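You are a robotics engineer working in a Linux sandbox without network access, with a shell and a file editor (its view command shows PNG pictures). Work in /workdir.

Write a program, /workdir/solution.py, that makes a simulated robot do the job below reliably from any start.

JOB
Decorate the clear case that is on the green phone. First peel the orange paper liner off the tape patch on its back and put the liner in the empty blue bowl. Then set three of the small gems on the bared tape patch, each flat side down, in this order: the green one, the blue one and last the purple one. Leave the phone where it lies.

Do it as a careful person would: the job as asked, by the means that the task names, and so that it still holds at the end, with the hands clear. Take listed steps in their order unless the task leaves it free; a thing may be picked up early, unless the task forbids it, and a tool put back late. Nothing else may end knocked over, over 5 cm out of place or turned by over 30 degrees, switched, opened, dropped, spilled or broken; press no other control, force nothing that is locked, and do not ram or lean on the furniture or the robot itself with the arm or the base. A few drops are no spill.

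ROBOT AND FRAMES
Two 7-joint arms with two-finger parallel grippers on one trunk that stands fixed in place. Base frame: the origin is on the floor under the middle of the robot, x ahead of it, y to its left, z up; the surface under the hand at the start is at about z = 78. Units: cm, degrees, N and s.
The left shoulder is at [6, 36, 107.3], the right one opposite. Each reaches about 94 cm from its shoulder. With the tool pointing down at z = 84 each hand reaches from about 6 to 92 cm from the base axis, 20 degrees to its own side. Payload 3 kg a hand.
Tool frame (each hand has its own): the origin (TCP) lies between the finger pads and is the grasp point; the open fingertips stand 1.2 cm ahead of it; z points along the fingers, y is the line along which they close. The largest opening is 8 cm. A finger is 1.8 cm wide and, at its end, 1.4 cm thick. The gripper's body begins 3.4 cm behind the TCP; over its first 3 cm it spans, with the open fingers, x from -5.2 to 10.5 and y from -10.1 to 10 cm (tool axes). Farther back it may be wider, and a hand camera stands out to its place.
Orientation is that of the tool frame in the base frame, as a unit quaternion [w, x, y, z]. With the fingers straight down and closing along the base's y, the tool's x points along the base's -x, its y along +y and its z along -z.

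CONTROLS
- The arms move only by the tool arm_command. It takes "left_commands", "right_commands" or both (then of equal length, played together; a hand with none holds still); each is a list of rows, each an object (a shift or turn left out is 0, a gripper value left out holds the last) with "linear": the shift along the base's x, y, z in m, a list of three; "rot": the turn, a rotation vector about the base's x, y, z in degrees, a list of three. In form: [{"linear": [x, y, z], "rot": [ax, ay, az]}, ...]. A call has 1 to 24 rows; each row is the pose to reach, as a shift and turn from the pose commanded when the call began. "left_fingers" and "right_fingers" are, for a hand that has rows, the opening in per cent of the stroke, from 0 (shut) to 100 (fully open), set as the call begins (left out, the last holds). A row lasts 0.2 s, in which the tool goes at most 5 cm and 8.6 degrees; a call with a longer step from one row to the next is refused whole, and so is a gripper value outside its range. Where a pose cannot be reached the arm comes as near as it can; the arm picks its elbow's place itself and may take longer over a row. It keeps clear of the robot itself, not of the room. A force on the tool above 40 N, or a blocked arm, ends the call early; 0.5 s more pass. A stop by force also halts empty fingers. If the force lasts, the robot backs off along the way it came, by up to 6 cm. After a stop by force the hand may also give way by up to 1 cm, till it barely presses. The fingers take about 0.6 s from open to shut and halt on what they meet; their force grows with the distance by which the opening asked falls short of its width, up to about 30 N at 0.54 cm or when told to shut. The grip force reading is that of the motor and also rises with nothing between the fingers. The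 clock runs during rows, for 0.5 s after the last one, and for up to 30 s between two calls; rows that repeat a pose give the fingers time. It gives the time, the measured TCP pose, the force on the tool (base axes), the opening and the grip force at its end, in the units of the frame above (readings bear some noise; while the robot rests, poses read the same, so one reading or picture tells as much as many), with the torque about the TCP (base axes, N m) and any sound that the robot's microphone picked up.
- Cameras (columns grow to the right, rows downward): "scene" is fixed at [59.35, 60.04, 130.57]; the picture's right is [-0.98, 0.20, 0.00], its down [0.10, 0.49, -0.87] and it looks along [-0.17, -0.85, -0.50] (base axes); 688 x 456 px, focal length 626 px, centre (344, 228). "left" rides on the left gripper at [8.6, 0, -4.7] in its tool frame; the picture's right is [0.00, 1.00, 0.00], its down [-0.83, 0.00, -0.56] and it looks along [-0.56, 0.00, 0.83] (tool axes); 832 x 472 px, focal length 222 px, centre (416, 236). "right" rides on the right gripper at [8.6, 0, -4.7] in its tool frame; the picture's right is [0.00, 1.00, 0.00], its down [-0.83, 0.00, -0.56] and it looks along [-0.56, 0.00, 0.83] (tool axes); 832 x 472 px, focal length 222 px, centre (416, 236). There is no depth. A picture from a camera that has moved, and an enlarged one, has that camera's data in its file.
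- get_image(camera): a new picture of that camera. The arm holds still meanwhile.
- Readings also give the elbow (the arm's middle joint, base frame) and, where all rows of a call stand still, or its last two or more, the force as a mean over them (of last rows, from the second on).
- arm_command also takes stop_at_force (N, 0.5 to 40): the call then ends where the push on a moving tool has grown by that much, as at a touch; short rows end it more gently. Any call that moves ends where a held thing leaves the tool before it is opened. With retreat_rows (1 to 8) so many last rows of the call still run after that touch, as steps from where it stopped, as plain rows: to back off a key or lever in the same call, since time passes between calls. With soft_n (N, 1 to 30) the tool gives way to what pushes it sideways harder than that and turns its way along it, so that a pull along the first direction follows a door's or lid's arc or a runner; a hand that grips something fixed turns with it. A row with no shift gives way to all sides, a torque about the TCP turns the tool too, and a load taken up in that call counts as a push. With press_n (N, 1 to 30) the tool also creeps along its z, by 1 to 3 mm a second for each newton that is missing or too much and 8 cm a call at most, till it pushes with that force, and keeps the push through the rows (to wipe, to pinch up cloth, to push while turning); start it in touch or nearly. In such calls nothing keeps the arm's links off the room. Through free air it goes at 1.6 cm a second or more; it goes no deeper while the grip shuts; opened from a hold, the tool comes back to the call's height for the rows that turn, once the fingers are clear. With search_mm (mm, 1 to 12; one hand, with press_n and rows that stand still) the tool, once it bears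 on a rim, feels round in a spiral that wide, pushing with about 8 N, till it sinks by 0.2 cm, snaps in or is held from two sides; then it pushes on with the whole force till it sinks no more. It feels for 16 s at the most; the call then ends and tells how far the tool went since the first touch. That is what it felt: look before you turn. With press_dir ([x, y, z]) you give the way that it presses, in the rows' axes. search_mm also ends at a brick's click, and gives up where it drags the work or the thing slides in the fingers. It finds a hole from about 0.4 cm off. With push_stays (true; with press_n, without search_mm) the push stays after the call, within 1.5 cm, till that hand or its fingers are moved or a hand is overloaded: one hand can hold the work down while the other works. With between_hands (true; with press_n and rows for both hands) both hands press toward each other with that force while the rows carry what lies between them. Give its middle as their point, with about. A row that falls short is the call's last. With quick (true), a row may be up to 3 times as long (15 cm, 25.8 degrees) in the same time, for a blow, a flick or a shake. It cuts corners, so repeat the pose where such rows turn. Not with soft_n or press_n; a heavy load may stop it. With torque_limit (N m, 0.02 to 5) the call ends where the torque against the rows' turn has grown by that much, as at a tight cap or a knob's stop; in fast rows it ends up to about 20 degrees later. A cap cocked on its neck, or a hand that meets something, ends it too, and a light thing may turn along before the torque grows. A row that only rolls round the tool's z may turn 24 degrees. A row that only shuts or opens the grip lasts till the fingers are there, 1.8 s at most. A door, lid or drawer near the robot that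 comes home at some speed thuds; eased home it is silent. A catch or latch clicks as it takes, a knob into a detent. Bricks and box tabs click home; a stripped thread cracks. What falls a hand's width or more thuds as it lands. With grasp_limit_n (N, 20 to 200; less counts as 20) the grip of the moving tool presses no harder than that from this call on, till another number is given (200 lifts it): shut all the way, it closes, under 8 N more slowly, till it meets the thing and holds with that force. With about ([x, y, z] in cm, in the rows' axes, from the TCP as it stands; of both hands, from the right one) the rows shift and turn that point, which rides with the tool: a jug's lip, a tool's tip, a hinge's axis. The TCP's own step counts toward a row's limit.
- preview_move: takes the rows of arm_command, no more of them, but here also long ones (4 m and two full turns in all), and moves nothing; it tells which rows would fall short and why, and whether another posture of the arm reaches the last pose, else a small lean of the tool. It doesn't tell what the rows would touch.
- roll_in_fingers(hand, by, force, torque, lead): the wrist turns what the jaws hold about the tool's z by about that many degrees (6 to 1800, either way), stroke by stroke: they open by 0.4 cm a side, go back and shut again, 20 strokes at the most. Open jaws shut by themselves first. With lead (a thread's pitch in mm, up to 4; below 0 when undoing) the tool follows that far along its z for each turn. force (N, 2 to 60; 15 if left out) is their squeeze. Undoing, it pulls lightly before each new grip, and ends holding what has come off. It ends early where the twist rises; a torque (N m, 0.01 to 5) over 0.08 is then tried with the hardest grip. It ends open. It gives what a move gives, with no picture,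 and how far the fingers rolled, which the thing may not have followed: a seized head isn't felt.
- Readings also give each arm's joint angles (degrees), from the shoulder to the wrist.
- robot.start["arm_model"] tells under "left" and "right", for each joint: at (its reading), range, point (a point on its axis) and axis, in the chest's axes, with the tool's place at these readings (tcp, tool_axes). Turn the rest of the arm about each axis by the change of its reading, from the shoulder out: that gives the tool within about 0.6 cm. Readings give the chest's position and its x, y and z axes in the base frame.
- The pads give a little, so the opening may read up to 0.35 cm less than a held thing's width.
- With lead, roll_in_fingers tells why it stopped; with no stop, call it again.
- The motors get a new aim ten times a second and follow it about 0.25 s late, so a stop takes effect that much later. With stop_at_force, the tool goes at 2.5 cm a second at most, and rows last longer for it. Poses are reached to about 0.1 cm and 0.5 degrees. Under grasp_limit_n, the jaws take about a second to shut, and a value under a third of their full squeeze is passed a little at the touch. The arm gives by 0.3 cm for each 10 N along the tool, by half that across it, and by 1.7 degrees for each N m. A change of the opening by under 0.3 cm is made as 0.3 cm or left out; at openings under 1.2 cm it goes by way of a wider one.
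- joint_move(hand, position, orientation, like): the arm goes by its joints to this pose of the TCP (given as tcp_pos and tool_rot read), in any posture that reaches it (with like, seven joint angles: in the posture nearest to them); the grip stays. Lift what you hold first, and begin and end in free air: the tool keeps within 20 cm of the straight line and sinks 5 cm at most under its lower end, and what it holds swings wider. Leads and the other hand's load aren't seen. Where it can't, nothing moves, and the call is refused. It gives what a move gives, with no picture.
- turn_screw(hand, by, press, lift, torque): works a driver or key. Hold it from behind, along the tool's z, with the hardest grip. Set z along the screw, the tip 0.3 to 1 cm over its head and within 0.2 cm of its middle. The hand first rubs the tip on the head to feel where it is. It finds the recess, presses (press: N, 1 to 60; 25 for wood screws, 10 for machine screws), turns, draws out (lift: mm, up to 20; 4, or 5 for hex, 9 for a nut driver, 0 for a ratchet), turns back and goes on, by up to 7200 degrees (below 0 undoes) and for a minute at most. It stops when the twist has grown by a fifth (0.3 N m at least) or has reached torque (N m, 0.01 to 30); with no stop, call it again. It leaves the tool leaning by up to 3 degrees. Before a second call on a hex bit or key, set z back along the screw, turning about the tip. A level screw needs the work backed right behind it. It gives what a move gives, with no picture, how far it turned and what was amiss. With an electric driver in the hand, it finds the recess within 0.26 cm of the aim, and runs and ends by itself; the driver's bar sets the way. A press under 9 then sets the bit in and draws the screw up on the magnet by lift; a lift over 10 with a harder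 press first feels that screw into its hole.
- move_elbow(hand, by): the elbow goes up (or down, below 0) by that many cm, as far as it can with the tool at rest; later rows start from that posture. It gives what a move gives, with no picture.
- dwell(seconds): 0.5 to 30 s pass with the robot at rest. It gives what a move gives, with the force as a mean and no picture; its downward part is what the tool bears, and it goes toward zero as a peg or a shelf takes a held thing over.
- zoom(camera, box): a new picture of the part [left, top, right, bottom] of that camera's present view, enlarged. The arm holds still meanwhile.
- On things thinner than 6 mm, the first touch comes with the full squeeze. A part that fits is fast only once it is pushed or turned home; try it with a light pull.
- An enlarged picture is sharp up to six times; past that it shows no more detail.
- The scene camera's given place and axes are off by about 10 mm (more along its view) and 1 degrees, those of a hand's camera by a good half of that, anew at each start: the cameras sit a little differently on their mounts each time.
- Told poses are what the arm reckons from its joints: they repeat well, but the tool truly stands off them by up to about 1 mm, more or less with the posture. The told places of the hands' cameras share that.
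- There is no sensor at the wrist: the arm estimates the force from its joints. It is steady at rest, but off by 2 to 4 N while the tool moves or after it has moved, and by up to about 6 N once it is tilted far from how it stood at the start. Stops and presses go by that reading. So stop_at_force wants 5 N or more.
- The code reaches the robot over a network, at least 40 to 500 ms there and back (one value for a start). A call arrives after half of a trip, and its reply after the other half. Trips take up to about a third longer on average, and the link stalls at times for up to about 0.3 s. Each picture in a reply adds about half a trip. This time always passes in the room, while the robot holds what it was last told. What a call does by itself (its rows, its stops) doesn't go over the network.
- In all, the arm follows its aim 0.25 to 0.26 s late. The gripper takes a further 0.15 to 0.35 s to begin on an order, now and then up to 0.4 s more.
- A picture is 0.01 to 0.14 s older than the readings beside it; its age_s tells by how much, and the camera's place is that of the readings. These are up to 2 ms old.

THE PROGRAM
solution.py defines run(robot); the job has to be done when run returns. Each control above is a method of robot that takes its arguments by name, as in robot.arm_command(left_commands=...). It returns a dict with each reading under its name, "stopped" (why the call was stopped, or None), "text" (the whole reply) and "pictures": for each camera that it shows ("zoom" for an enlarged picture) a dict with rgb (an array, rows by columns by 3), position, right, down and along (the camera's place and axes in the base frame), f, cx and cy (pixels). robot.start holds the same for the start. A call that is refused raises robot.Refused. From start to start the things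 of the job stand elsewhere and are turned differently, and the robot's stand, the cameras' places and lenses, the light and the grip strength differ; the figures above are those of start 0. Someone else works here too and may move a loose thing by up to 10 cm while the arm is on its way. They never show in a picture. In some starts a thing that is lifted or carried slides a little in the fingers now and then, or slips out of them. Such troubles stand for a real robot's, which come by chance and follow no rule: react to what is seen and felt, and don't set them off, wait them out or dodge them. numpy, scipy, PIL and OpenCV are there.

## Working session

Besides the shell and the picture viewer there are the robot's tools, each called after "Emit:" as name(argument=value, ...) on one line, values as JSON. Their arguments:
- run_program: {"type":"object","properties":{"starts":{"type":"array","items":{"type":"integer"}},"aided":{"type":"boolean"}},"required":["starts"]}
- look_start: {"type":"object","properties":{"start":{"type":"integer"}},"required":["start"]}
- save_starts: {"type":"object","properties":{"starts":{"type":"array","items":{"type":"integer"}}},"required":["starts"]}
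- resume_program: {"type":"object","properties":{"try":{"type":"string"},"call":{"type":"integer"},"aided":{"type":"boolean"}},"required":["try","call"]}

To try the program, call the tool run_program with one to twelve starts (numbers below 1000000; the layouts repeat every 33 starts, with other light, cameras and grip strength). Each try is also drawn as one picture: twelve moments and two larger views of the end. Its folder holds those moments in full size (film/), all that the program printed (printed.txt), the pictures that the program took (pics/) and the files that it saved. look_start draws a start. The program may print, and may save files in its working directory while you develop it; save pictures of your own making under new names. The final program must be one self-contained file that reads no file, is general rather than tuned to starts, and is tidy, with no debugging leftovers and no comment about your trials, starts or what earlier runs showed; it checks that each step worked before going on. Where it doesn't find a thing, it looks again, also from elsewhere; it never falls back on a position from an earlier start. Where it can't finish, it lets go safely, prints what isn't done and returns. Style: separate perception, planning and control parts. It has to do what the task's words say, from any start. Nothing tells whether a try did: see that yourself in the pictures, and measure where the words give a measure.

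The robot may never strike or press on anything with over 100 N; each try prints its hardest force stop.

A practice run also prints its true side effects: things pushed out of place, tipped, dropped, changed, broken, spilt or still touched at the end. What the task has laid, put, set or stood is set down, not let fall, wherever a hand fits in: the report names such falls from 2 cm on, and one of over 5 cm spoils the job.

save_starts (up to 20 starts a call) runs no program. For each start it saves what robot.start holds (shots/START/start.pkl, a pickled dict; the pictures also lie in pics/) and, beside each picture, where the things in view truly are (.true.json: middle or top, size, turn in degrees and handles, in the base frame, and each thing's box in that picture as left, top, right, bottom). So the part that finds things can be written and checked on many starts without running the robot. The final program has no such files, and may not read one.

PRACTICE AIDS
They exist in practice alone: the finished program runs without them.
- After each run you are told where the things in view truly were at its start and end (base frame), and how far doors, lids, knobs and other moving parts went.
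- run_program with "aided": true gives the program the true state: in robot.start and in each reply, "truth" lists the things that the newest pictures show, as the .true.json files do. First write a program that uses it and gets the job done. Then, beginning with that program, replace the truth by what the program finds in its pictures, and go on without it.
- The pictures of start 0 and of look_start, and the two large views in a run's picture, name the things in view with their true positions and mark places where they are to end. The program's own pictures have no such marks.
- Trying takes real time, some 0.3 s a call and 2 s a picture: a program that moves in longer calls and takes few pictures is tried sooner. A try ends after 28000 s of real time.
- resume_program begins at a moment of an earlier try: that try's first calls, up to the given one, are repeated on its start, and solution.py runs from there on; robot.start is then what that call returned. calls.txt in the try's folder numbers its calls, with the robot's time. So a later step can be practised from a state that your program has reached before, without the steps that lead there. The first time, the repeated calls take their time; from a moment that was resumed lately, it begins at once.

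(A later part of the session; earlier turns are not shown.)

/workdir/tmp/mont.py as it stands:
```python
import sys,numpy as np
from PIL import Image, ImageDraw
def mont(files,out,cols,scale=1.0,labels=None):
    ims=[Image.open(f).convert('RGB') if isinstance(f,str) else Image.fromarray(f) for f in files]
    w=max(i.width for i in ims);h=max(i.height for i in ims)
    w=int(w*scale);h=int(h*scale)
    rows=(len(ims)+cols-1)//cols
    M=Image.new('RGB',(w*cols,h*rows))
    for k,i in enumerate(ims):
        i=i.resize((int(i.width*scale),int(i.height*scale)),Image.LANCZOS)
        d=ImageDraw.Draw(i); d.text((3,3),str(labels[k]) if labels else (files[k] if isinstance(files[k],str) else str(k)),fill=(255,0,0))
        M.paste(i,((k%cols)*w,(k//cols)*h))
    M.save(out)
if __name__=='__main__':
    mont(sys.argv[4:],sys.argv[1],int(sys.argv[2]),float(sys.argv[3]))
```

View /workdir/tmp/m1.png

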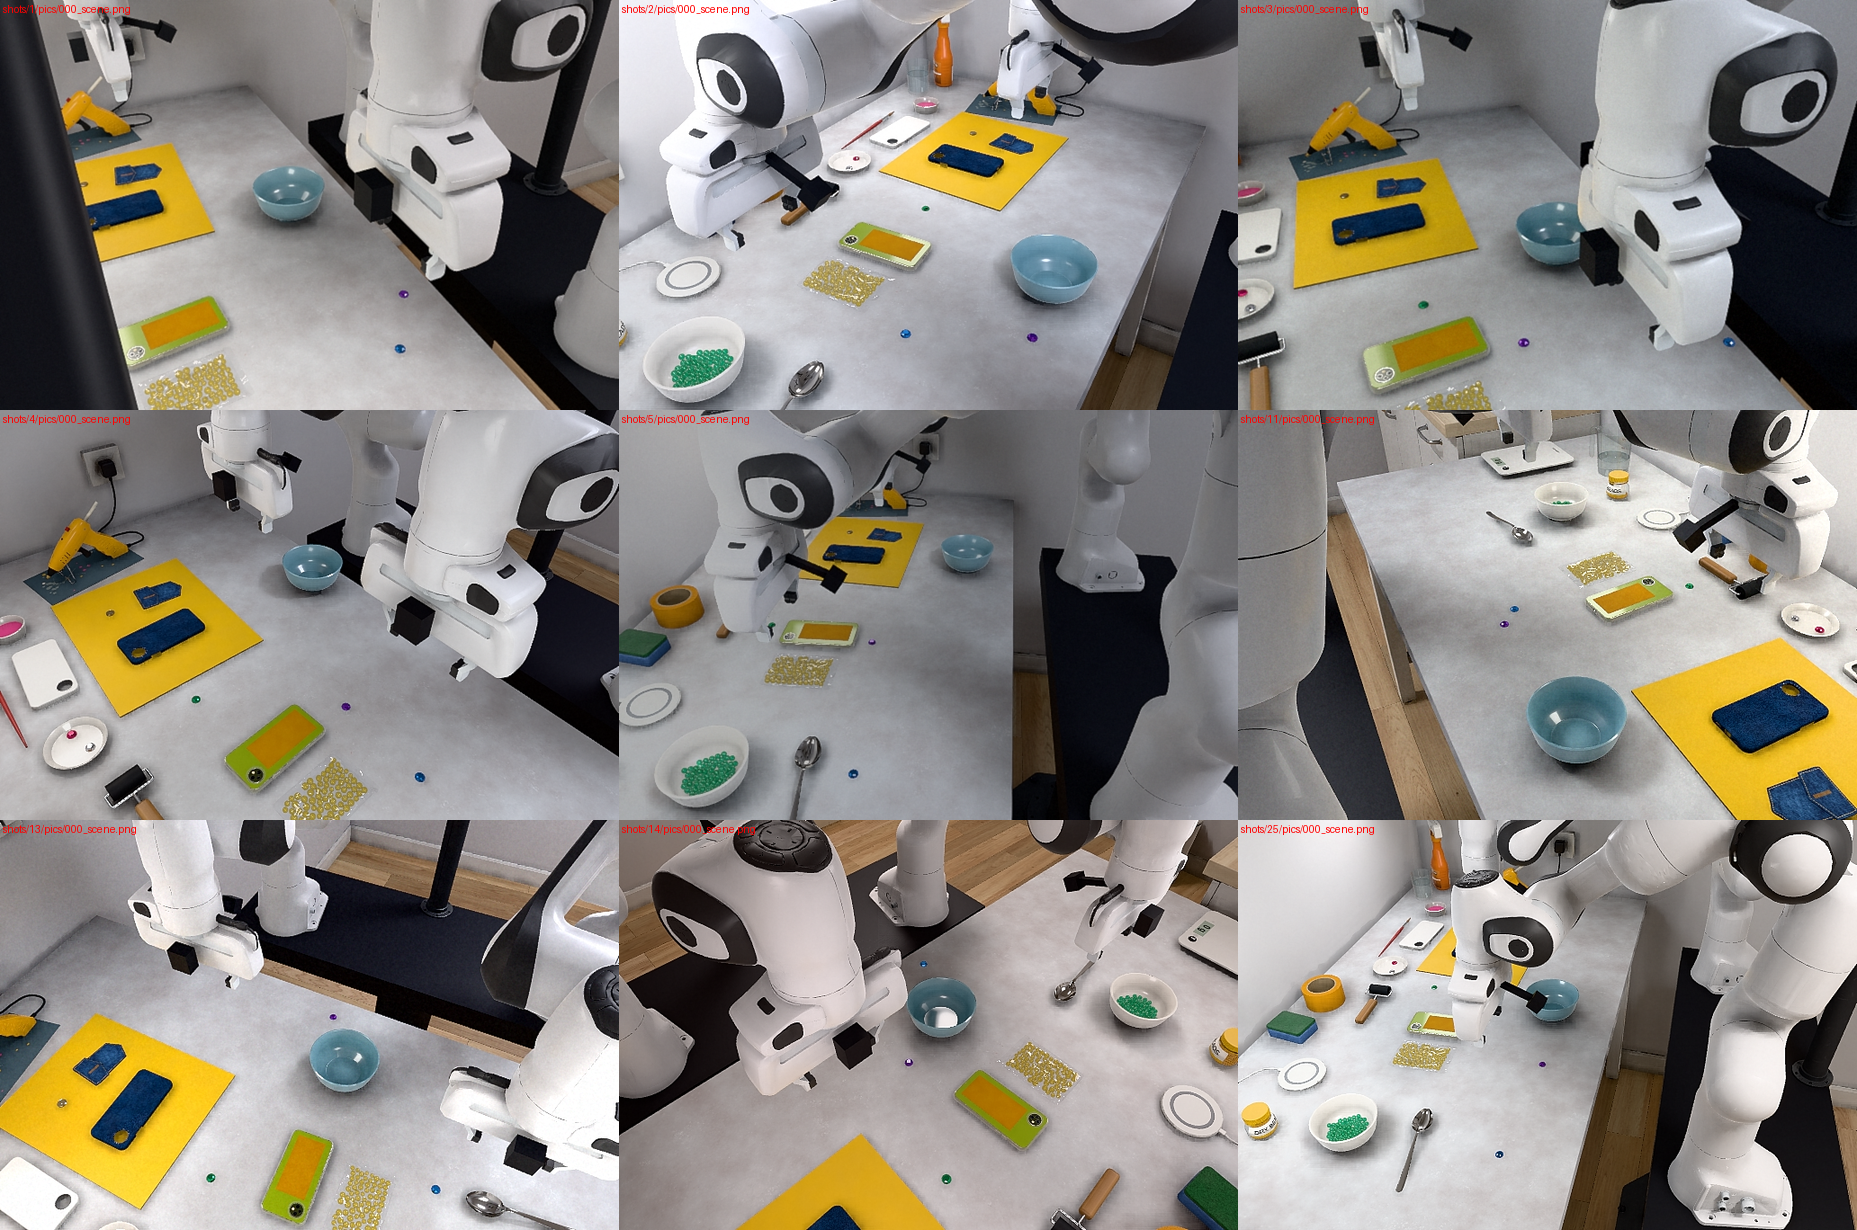

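View /workdir/tmp/m2.png

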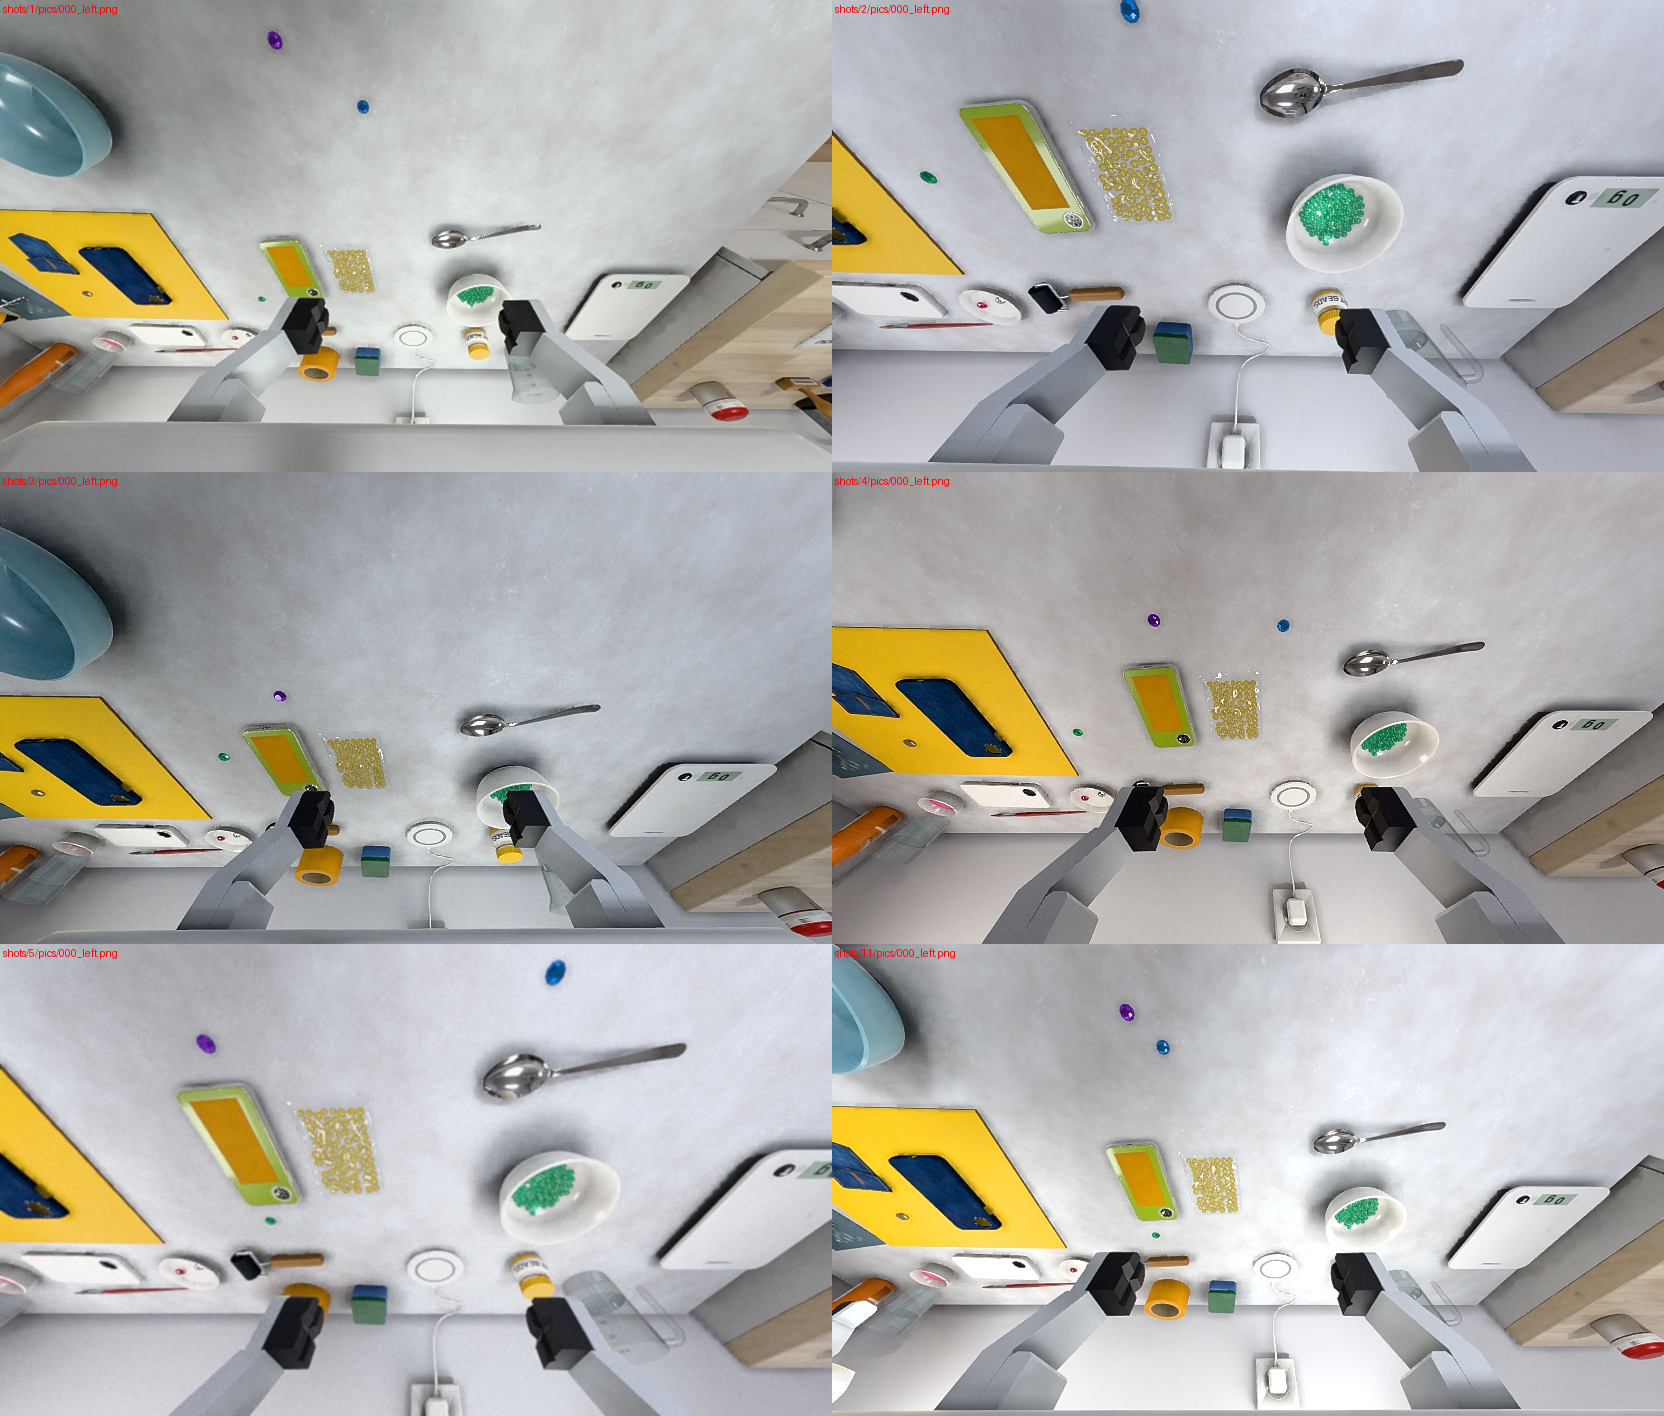

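```bash
cd /workdir && cat > tmp/lib.py <<'E'
import numpy as np, json
from scipy.spatial.transform import Rotation as Rot
from PIL import Image

def q2R(q): return Rot.from_quat([q[1],q[2],q[3],q[0]]).as_matrix()
def R2q(R):
    x,y,z,w=Rot.from_matrix(R).as_quat(); return [float(w),float(x),float(y),float(z)]
DOWN=np.diag([-1.,1,-1])
def Rz(a): return Rot.from_euler('z',a,degrees=True).as_matrix()
def Ry(a): return Rot.from_euler('y',a,degrees=True).as_matrix()
def Rx(a): return Rot.from_euler('x',a,degrees=True).as_matrix()
def pose(yaw,pitch=0,roll=0): return Rz(yaw)@Ry(pitch)@Rx(roll)@DOWN

class Bot:
    def __init__(s,robot):
        s.r=robot; s.last=robot.start
        s.cmd={h:(np.array(robot.start[h+'_tcp_pos'],float),q2R(robot.start[h+'_tool_rot'])) for h in('left','right')}
    def pos(s,h): return np.array(s.last[h+'_tcp_pos'],float)
    def rot(s,h): return q2R(s.last[h+'_tool_rot'])
    def move(s,h,p,R=None,step=4.0,astep=7.0,fingers=None,hold=0,**kw):
        p=np.array(p,float)
        while True:
            p0,R0=s.cmd[h]
            if R is None: R=R0
            rv=Rot.from_matrix(R@R0.T).as_rotvec(degrees=True)
            n=max(1,int(np.ceil(max(np.linalg.norm(p-p0)/step,np.linalg.norm(rv)/astep))))
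            m=min(n,24-hold)
            rows=[{'linear':[float(x) for x in (p-p0)*(k+1)/n/100],'rot':[float(x) for x in rv*(k+1)/n]} for k in range(m)]
            if m==n: rows+= [rows[-1]]*hold
            a={h+'_commands':rows}
            if fingers is not None: a[h+'_fingers']=fingers
            a.update(kw)
            s.last=s.r.arm_command(**a)
            if s.last['stopped'] or 'press_n' in kw:
                s.cmd[h]=(s.pos(h),s.rot(h)); return s.last
            s.cmd[h]=(p0+(p-p0)*m/n,Rot.from_rotvec(rv*m/n,degrees=True).as_matrix()@R0)
            if m==n: return s.last
    def show(s,h,tag=''):
        l=s.last
        print(tag,'t',l['clock'],'p',l[h+'_tcp_pos'],'F',l[h+'_wrist_force'],'T',l[h+'_ft_torque'],'gap',l[h+'_finger_gap'],'gf',l[h+'_grasp_force'],'stop',l['stopped'])
def project(pic,P):
    d=np.asarray(P,float)-pic['position']; z=d@pic['along']
    return np.stack([pic['cx']+pic['f']*(d@pic['right'])/z,pic['cy']+pic['f']*(d@pic['down'])/z],-1)
def thing(truth,name):
    return [t for t in truth if t['name']==name]
def zoomat(b,cam,P,half,pic=None):
    pic=pic or b.r.get_image(camera=cam)['pictures'][cam]
    u,v=project(pic,P); H,W=pic['rgb'].shape[:2]
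    hh=half*H/W
    box=[int(max(0,u-half)),int(max(0,v-hh)),int(min(W,u+half)),int(min(H,v+hh))]
    return b.r.zoom(camera=cam,box=box)
E
cat > tmp/e1.py <<'E'
def run(robot):
    b=Bot(robot)
    print(robot.start['truth'])
    tr=robot.start['truth']
    c=np.array([68.6,-0.1,79.0])
    r=b.move('left',c+[0,0,10],pose(4))
    print(r['text']); print(r.keys()); print(r['pictures'].keys())
    r=zoomat(b,'left',c,140)
    print(r['text']); print(r.keys()); print({k:(v.shape if hasattr(v,'shape') else v) for k,v in r['pictures']['zoom'].items()})
    b.move('left',c+[-5,0,3],pose(4))
    zoomat(b,'left',c+[-3,0,0],200)
    b.move('left',c+[0,0,6],pose(-86))
    b.move('left',c+[0,0,2.5],pose(-86))
    zoomat(b,'left',c,300)
    b.move('left',c+[0,0,10],pose(-86))
    b.move('left',c+[0,15,15],pose(0))
    zoomat(b,'scene',c,70)
E
cat tmp/lib.py tmp/e1.py > solution.py
```

```text
(no output)
```

Emit:
run_program(starts=[0], aided=true)

```text
start 0: the program ran to its end; ended at 15 s after 14 calls; force stops 0; side effects: none; picture: runs/003_start0/film.png
truly, at the start (base frame, cm): orange tape liner middle [68.6, -0.1, 79.0], its own corners [[63.1, 2.1, 79.0], [63.5, -3.0, 79.0], [74.0, -2.2, 79.0], [73.6, 2.9, 79.0]], 100% lying open; soaking bowl middle [41.3, -10.8, 81.0], turned 66.0 degrees; flat-back gem middle [61.7, -8.4, 78.2], turned 21.0 degrees; taped case back top [68.7, 0.0, 79.0], turned -86.0 degrees; flat-back gem middle [39.6, 1.8, 78.2], turned 6.0 degrees; flat-back gem middle [55.6, -4.5, 78.2], turned -76.0 degrees; water bead pouch middle [69.7, 11.4, 78.6]; clear phone case middle [69.9, 0.1, 78.5], turned -86.0 degrees; phone middle [69.9, 0.1, 78.5], turned -86.0 degrees; denim phone case middle [72.0, -33.5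, 78.9], turned -89.0 degrees; spoon middle [60.5, 36.0, 78.9], turned -82.0 degrees; yellow backdrop board middle [71.5, -38.5, 78.2], turned -91.0 degrees; denim pocket middle [67.2, -46.1, 78.6], its own corners [[63.0, -42.6, 78.5], [62.3, -48.6, 78.5], [67.2, -49.8, 78.8], [68.1, -42.6, 78.7]], 77% lying open; bead bowl middle [74.0, 36.0, 80.8], turned -90.0 degrees; brass jeans button middle [77.0, -46.5, 78.6], turned -90.0 degrees; rubber hand roller middle [90.1, -2.1, 78.8], turned -86.0 degrees
truly, at the end (base frame, cm): orange tape liner middle [68.6, -0.1, 79.0], its own corners [[63.1, 2.1, 79.0], [63.5, -3.0, 79.0], [74.0, -2.2, 79.0], [73.6, 2.9, 79.0]], 100% lying open; soaking bowl middle [41.3, -10.8, 81.0], turned 66.0 degrees; flat-back gem middle [61.7, -8.4, 78.2], turned 21.0 degrees; taped case back top [68.7, 0.0, 79.0], turned -86.0 degrees; flat-back gem middle [39.6, 1.8, 78.2], turned 6.0 degrees; flat-back gem middle [55.6, -4.5, 78.2], turned -76.0 degrees; water bead pouch middle [69.7, 11.4, 78.6]; power key cover middle [72.9, 4.3, 78.5], slid to -0.0 (shut 0.0, open 0.1); phone power key middle [73.0, 4.0, 78.5], slid to -0.0 (shut 0.0, open 0.0); clear phone case middle [69.9, 0.1, 78.5], turned -86.0 degrees; phone middle [69.9, 0.1, 78.5], turned -86.0 degrees; spoon middle [60.5, 36.0, 78.9], turned -82.0 degrees; bead bowl middle [74.0, 36.0, 80.8], turned -90.0 degrees; charging pad middle [93.0, 23.5, 78.4], turned -90.0 degrees; rubber hand roller middle [90.1, -2.1, 78.8], turned -86.0 degrees; denim phone case middle [72.0, -33.5, 78.9], turned -89.0 degrees
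truly, parts that move: rubber roll turns from 0 (shut) to 360 (open) degrees: 0 at the start, 0 to 0 on the way, 0 at the end; volume down key cover slides from 0 (shut) to 1 (open) mm: -0 at the start, -0 to -0 on the way, -0 at the end; power key cover slides from 0 (shut) to 1 (open) mm: -0 at the start, -0 to -0 on the way, -0 at the end; volume up key cover slides from 0 (shut) to 1 (open) mm: -0 at the start, -0 to -0 on the way, -0 at the end; phone power key slides from 0 (shut) to 0 (open) mm: -0 at the start, -0 to -0 on the way, -0 at the end
0.5, 36.0, 78.9], 'size': [18.9, 3.9, 1.8], 'yaw': -82.0, 'tilt': 0, 'foot_top_z': [78.0, 79.8], 'handles': [[60.1, 38.6, 78.8]]}, {'name': 'yellow backdrop board', 'centre': [71.5, -38.5, 78.2], 'size': [36.0, 29.0, 0.4], 'yaw': -91.0, 'tilt': 0, 'foot_top_z': [78.0, 78.4]}, {'name': 'denim pocket', 'centre': [67.2, -46.1, 78.6], 'corners': [[71.1, -43.2, 78.8], [63.0, -42.6, 78.5], [62.3, -48.6, 78.5], [70.3, -50.0, 78.8]], 'top_z': 78.8, 'own_corners': [[63.0, -42.6, 78.5], [62.3, -48.6, 78.5], [67.2, -49.8, 78.8], [68.1, -42.6, 78.7]], 'lies_open': 0.77}, {'name': 'bead bowl', 'centre': [74.0, 36.0, 80.8], 'size': [12.4, 12.1, 5.6], 'yaw': -90.0, 'tilt': 0, 'foot_top_z': [78.0, 83.6]}, {'name': 'brass jeans button', 'centre': [77.0, -46.5, 78.6], 'size': [1.7, 1.7, 0.5], 'yaw': -90.0, 'tilt': 0, 'foot_top_z': [78.4, 78.9]}, {'name': 'rubber hand roller', 'centre': [90.1, -2.1, 78.8], 'size': [13.2, 6.6, 1.6], 'yaw': -86.0, 'tilt': 0, 'foot_top_z': [78.0, 79.6]}]
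clock: 2.0
left_tcp_pos: [68.54, -0.08, 88.95]
left_tool_rot: [0.001, -0.035, 0.999, 0.001]
left_wrist_force: [1.1, -0.2, 0.8]
left_ft_torque: [0.21, 0.04, 0.1]
left_finger_gap: 8.02
left_grasp_force: 0.0
left_joint angles: [25.7, 42.2, 5.5, 83.4, -4.7, 54.6, 36.6]
left_elbow: [30.3, 23.41, 125.2]
right_tcp_pos: [50.5, -25.18, 101.13]
right_tool_rot: [0.0, 0.0, 1.0, 0.0]
right_wrist_force: [0.6, -0.9, -0.6]
right_ft_torque: [0.12, 0.16, -0.08]
right_finger_gap: 8.02
right_grasp_force: 0.1
right_joint angles: [8.0, -11.0, 5.6, 140.4, 1.4, 50.5, 12.7]
right_elbow: [7.91, -34.9, 139.91]
left joints allow a turn about the tool's z of: [270.0, -100.0]
chest position: [0.03, -0.01, 107.29]
chest axes: [[1.0, -0.0001, -0.0001], [0.0001, 1.0, 0.0001], [0.0001, -0.0001, 1.0]]
dict_keys(['stopped', 'text', 'clock', 'left_tcp_pos', 'left_tool_rot', 'left_wrist_force', 'left_ft_torque', 'left_finger_gap', 'left_grasp_force', 'left_joint angles', 'left_elbow', 'right_tcp_pos', 'right_tool_rot', 'right_wrist_force', 'right_ft_torque', 'right_finger_gap', 'right_grasp_force', 'right_joint angles', 'right_elbow', "left joints allow a turn about the tool's z of", 'chest position', 'chest axes', 'truth', 'pictures'])
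dict_keys([])
2.97 times; it has an f, cx and cy of its own
dict_keys(['stopped', 'text', '2.97 times; it has an f, cx and cy of its own', 'truth', 'pictures'])
{'position': (3,), 'right': (3,), 'down': (3,), 'along': (3,), 'f': 660.5, 'cx': 416.0, 'cy': 285.0, 'age_s': 0.026, 'rgb': (472, 832, 3)}
```

```bash
cd /workdir && ls runs/003_start0 runs/003_start0/* && cat runs/003_start0/calls.txt | cut -c1-300
```

```text
runs/003_start0/calls.txt
runs/003_start0/film.png
runs/003_start0/printed.txt
runs/003_start0/solution.py

runs/003_start0:
calls.txt
film
film.png
pics
printed.txt
solution.py

runs/003_start0/film:
00_0s.png
01_0s.png
02_8s.png
03_8s.png
04_8s.png
05_14s.png
06_14s.png
07_14s.png
08_14s.png
09_14s.png
10_15s.png
11_15s.png

runs/003_start0/pics:
000_left.json
000_left.png
000_right.json
000_right.png
000_scene.json
000_scene.png
002_left.json
002_left.png
003_zoom.json
003_zoom.png
005_left.json
005_left.png
006_zoom.json
006_zoom.png
010_left.json
010_left.png
011_zoom.json
011_zoom.png
015_scene.json
015_scene.png
016_zoom.json
016_zoom.png
1 2.0 s arm_command
2 2.2 s get_image
3 2.5 s zoom
4 3.9 s arm_command
5 4.1 s get_image
6 4.4 s zoom
7 7.8 s arm_command
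8 8.9 s arm_command
9 9.1 s get_image
10 9.4 s zoom
11 10.6 s arm_command
12 13.9 s arm_command
13 14.1 s get_image
14 14.4 s zoom
```

View /workdir/runs/003_start0/film.png

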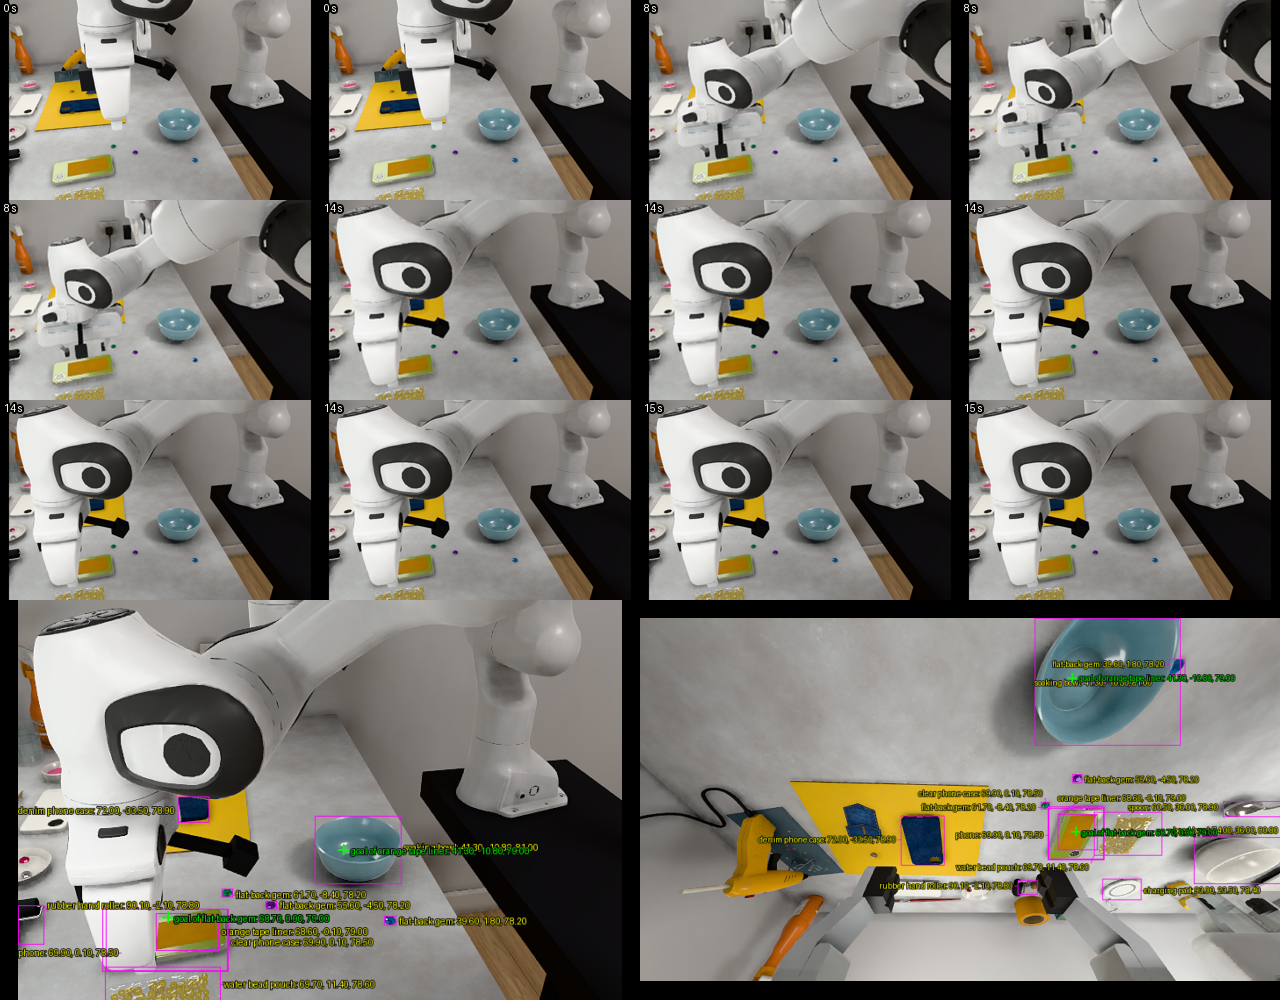

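```bash
cd /workdir && python3 tmp/mont.py tmp/m1.png 2 1 runs/003_start0/pics/{002_left,003_zoom,005_left,006_zoom,010_left,011_zoom}.png
```

```text
(no output)
```

View /workdir/tmp/m1.png

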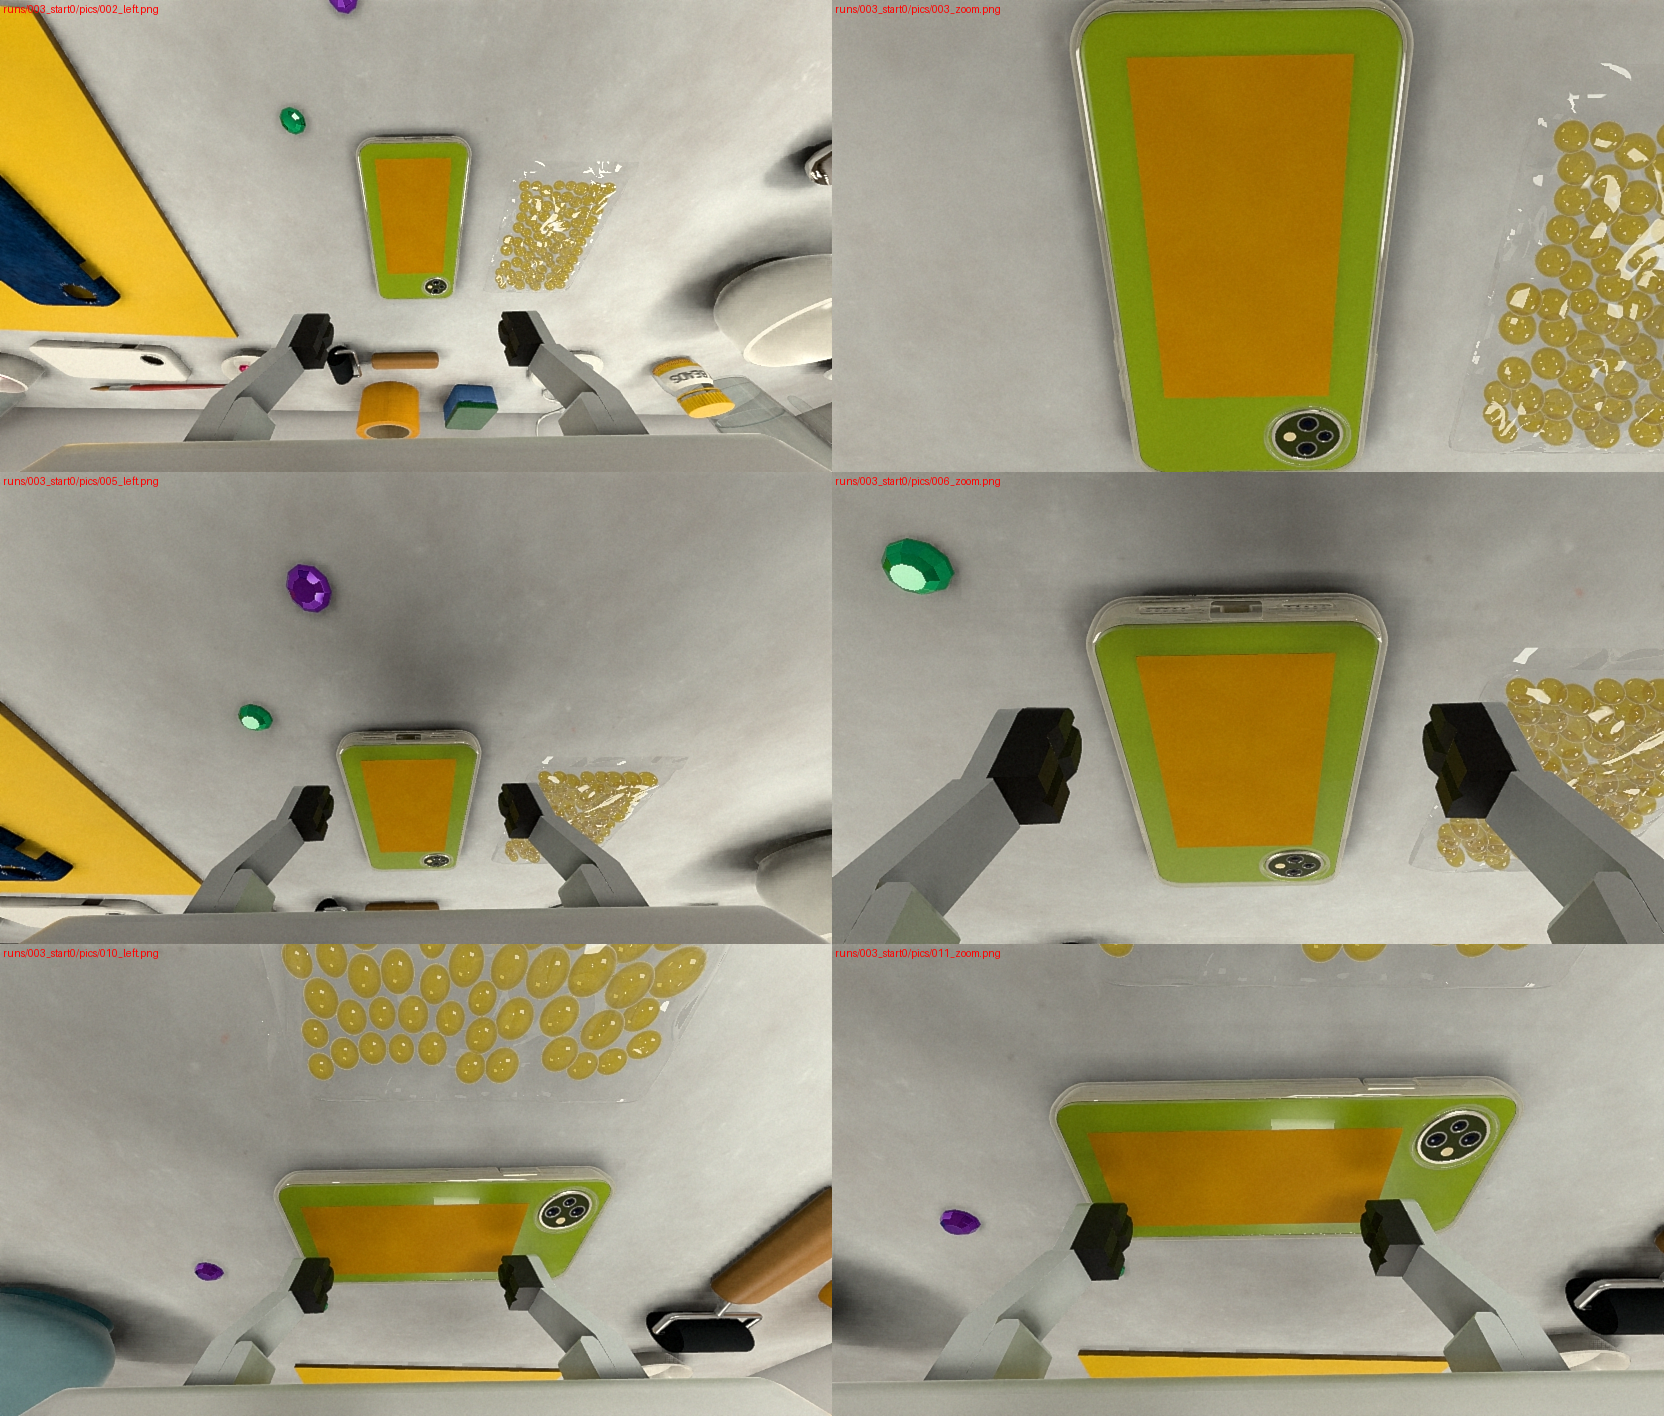

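```bash
cd /workdir && cat >> tmp/lib.py <<'E'
def liner(b):
    t=thing(b.last.get('truth',[]),'orange tape liner')
    return t[0] if t else None
def snap(b,cam,P,half,name):
    pic=b.r.get_image(camera=cam)['pictures'][cam] if not hasattr(b,'pc_'+cam) or cam=='left' else getattr(b,'pc_'+cam)
    setattr(b,'pc_'+cam,pic)
    r=zoomat(b,cam,P,half,pic)
    Image.fromarray(r['pictures']['zoom']['rgb']).save(name+'.png')
    for t in r.get('truth',[]):
        if t['name'] in('orange tape liner',): print('   ',name,t['centre'],t['own_corners'],t['top_z'],t['lies_open'])
        if t['name'] in('phone',): print('   phone',t['centre'],t['yaw'],t['tilt'])
E
cat > tmp/e1.py <<'E'
def run(robot):
    b=Bot(robot)
    c=np.array([68.6,-0.1,79.0]); u=np.array([np.cos(np.radians(4)),np.sin(np.radians(4)),0])
    b.move('right',[66,-25,95],pose(90,-30))
    b.move('right',[66,-15,84],pose(90,-30))
    g=c-u*2.5
    b.move('left',g+[0,0,8],pose(-86),fingers=35)
    b.move('left',g+[0,0,2],pose(-86)); b.show('left')
    snap(b,'right',c,80,'a0')
    b.move('left',g+[0,0,0.5],step=0.1,stop_at_force=5); b.show('left','touch')
    snap(b,'right',c,80,'a1')
    b.move('left',b.cmd['left'][0],hold=4,press_n=8); b.show('left','press')
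    b.move('left',b.cmd['left'][0],hold=8,press_n=8,fingers=0); b.show('left','shut')
    snap(b,'right',c,80,'a2')
    snap(b,'left',g,140,'a3')
    p=b.cmd['left'][0]
    b.move('left',p+[0,0,1],step=0.25); b.show('left','lift')
    snap(b,'right',c,80,'a4')
    b.move('left',p+[0,0,3],step=0.25); b.show('left','lift')
    snap(b,'right',c,80,'a5')
E
cat tmp/lib.py tmp/e1.py > solution.py
```

```text
(no output)
```

Emit:
run_program(starts=[0], aided=true)

```text
start 0: the program ran to its end; ended at 24 s after 17 calls; force stops 1, the hardest at 83 N; side effects: none; picture: runs/004_start0/film.png
truly, at the start (base frame, cm): orange tape liner middle [68.6, -0.1, 79.0], its own corners [[63.1, 2.1, 79.0], [63.5, -3.0, 79.0], [74.0, -2.2, 79.0], [73.6, 2.9, 79.0]], 100% lying open; soaking bowl middle [41.3, -10.8, 81.0], turned 66.0 degrees; flat-back gem middle [61.7, -8.4, 78.2], turned 21.0 degrees; taped case back top [68.7, 0.0, 79.0], turned -86.0 degrees; flat-back gem middle [39.6, 1.8, 78.2], turned 6.0 degrees; flat-back gem middle [55.6, -4.5, 78.2], turned -76.0 degrees; water bead pouch middle [69.7, 11.4, 78.6]; clear phone case middle [69.9, 0.1, 78.5], turned -86.0 degrees; phone middle [69.9, 0.1, 78.5], turned -86.0 degrees; denim phone case middle [72.0, -33.5, 78.9], turned -89.0 degrees; spoon middle [60.5, 36.0, 78.9], turned -82.0 degrees; yellow backdrop board middle [71.5, -38.5, 78.2], turned -91.0 degrees; denim pocket middle [67.2, -46.1, 78.6], its own corners [[63.0, -42.6, 78.5], [62.3, -48.6, 78.5], [67.2, -49.8, 78.8], [68.1, -42.6, 78.7]], 77% lying open; bead bowl middle [74.0, 36.0, 80.8], turned -90.0 degrees; brass jeans button middle [77.0, -46.5, 78.6], turned -90.0 degrees; rubber hand roller middle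 [90.1, -2.1, 78.8], turned -86.0 degrees
truly, at the end (base frame, cm): orange tape liner middle [68.9, -0.3, 79.0], its own corners [[63.5, 1.8, 79.0], [63.9, -3.3, 79.0], [74.4, -2.4, 79.0], [73.9, 2.7, 79.0]], 100% lying open; soaking bowl middle [41.3, -10.8, 81.0], turned 66.0 degrees; flat-back gem middle [61.7, -8.4, 78.2], turned 21.0 degrees; taped case back top [69.1, -0.3, 79.0], turned -85.0 degrees; flat-back gem middle [39.6, 1.8, 78.2], turned 6.0 degrees; flat-back gem middle [55.6, -4.5, 78.2], turned -76.0 degrees; clear phone case middle [70.3, -0.1, 78.5], turned -85.0 degrees; phone middle [70.3, -0.1, 78.5], turned -85.0 degrees; phone volume down key middle [73.0, -3.6, 78.5], slid to -0.0 (shut 0.0, open 0.0); volume down key cover middle [73.0, -3.8, 78.5], slid to -0.0 (shut 0.0, open 0.1); phone power key middle [73.2, 3.9, 78.5], slid to -0.0 (shut 0.0, open 0.0); power key cover middle [73.2, 4.1, 78.5], slid to -0.0 (shut 0.0, open 0.1); phone volume up key middle [74.4, -3.5, 78.5], slid to -0.0 (shut 0.0, open 0.0); volume up key cover middle [74.4, -3.7, 78.5], slid to -0.0 (shut 0.0, open 0.1); water bead pouch middle [69.7, 11.4, 78.6]; rubber hand roller middle [90.1, -2.1, 78.8], turned -86.0 degrees
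truly, parts that move: rubber roll turns from 0 (shut) to 360 (open) degrees: 0 at the start, 0 to 0 on the way, 0 at the end; phone volume down key slides from 0 (shut) to 0 (open) mm: -0 at the start, -0 to -0 on the way, -0 at the end; phone volume up key slides from 0 (shut) to 0 (open) mm: -0 at the start, -0 to -0 on the way, -0 at the end; volume down key cover slides from 0 (shut) to 1 (open) mm: -0 at the start, -0 to -0 on the way, -0 at the end; volume up key cover slides from 0 (shut) to 1 (open) mm: -0 at the start, -0 to -0 on the way, -0 at the end; phone power key slides from 0 (shut) to 0 (open) mm: -0 at the start, -0 to -0 on the way, -0 at the end; power key cover slides from 0 (shut) to 1 (open) mm: -0 at the start, -0 to -0 on the way, -0 at the end
 t 10.2 p [66.12, -0.19, 80.94] F [-0.7, -1.9, -0.1] T [0.32, -0.12, 0.22] gap 2.81 gf 0.1 stop None
    a0 [68.6, -0.1, 79.0] [[63.1, 2.1, 79.0], [63.5, -3.0, 79.0], [74.0, -2.2, 79.0], [73.6, 2.9, 79.0]] 79.0 1.0
   phone [69.9, 0.1, 78.5] -86.0 0
touch t 14.0 p [66.12, -0.17, 80.24] F [0.9, -1.0, 1.6] T [0.16, -0.12, 0.23] gap 2.81 gf 0.1 stop stopped in row 11 (left hand): the force on the tool changed by as much as was asked; the commanded pose now lies on the row's line, as far along as the tool got
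    a1 [68.6, -0.1, 79.0] [[63.2, 2.1, 79.0], [63.6, -3.0, 79.0], [74.0, -2.2, 79.0], [73.6, 2.9, 79.0]] 79.0 1.0
   phone [69.9, 0.1, 78.5] -86.0 0
press t 16.2 p [66.16, -0.19, 80.23] F [-1.6, 0.7, 7.7] T [0.15, -0.14, 0.29] gap 2.77 gf 0.1 stop None
shut t 17.4 p [66.31, -0.29, 80.36] F [1.6, -0.1, 1.5] T [0.03, 0.14, 0.24] gap 1.86 gf 3.4 stop stopped in row 1 (left hand): the force on the tool passed its limit at 83 N (the readings are from after the stop); the commanded pose is now the measured one
    a2 [68.9, -0.3, 79.0] [[63.5, 1.8, 79.0], [63.9, -3.3, 79.0], [74.4, -2.4, 79.0], [73.9, 2.7, 79.0]] 79.0 1.0
   phone [70.3, -0.1, 78.5] -85.0 0
    a3 [68.9, -0.3, 79.0] [[63.5, 1.8, 79.0], [63.9, -3.3, 79.0], [74.4, -2.4, 79.0], [73.9, 2.7, 79.0]] 79.0 1.0
   phone [70.3, -0.1, 78.5] -85.0 0
lift t 20.9 p [66.25, -0.39, 81.44] F [0.3, -0.5, 0.2] T [0.1, -0.1, 0.11] gap 2.66 gf 0.1 stop None
    a4 [68.9, -0.3, 79.0] [[63.5, 1.8, 79.0], [63.9, -3.3, 79.0], [74.4, -2.4, 79.0], [73.9, 2.7, 79.0]] 79.0 1.0
   phone [70.3, -0.1, 78.5] -85.0 0
lift t 23.7 p [66.18, -0.3, 83.39] F [1.4, -1.1, 2.3] T [0.31, 0.04, -0.08] gap 2.66 gf 0.1 stop None
    a5 [68.9, -0.3, 79.0] [[63.5, 1.8, 79.0], [63.9, -3.3, 79.0], [74.4, -2.4, 79.0], [73.9, 2.7, 79.0]] 79.0 1.0
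   phone [70.3, -0.1, 78.5] -85.0 0
```

```bash
cd /workdir && ls runs/004_start0; python3 tmp/mont.py tmp/m1.png 2 1 runs/004_start0/a{0,1,2,3,4,5}.png
```

```text
a0.png
a1.png
a2.png
a3.png
a4.png
a5.png
calls.txt
film
film.png
pics
printed.txt
solution.py
```

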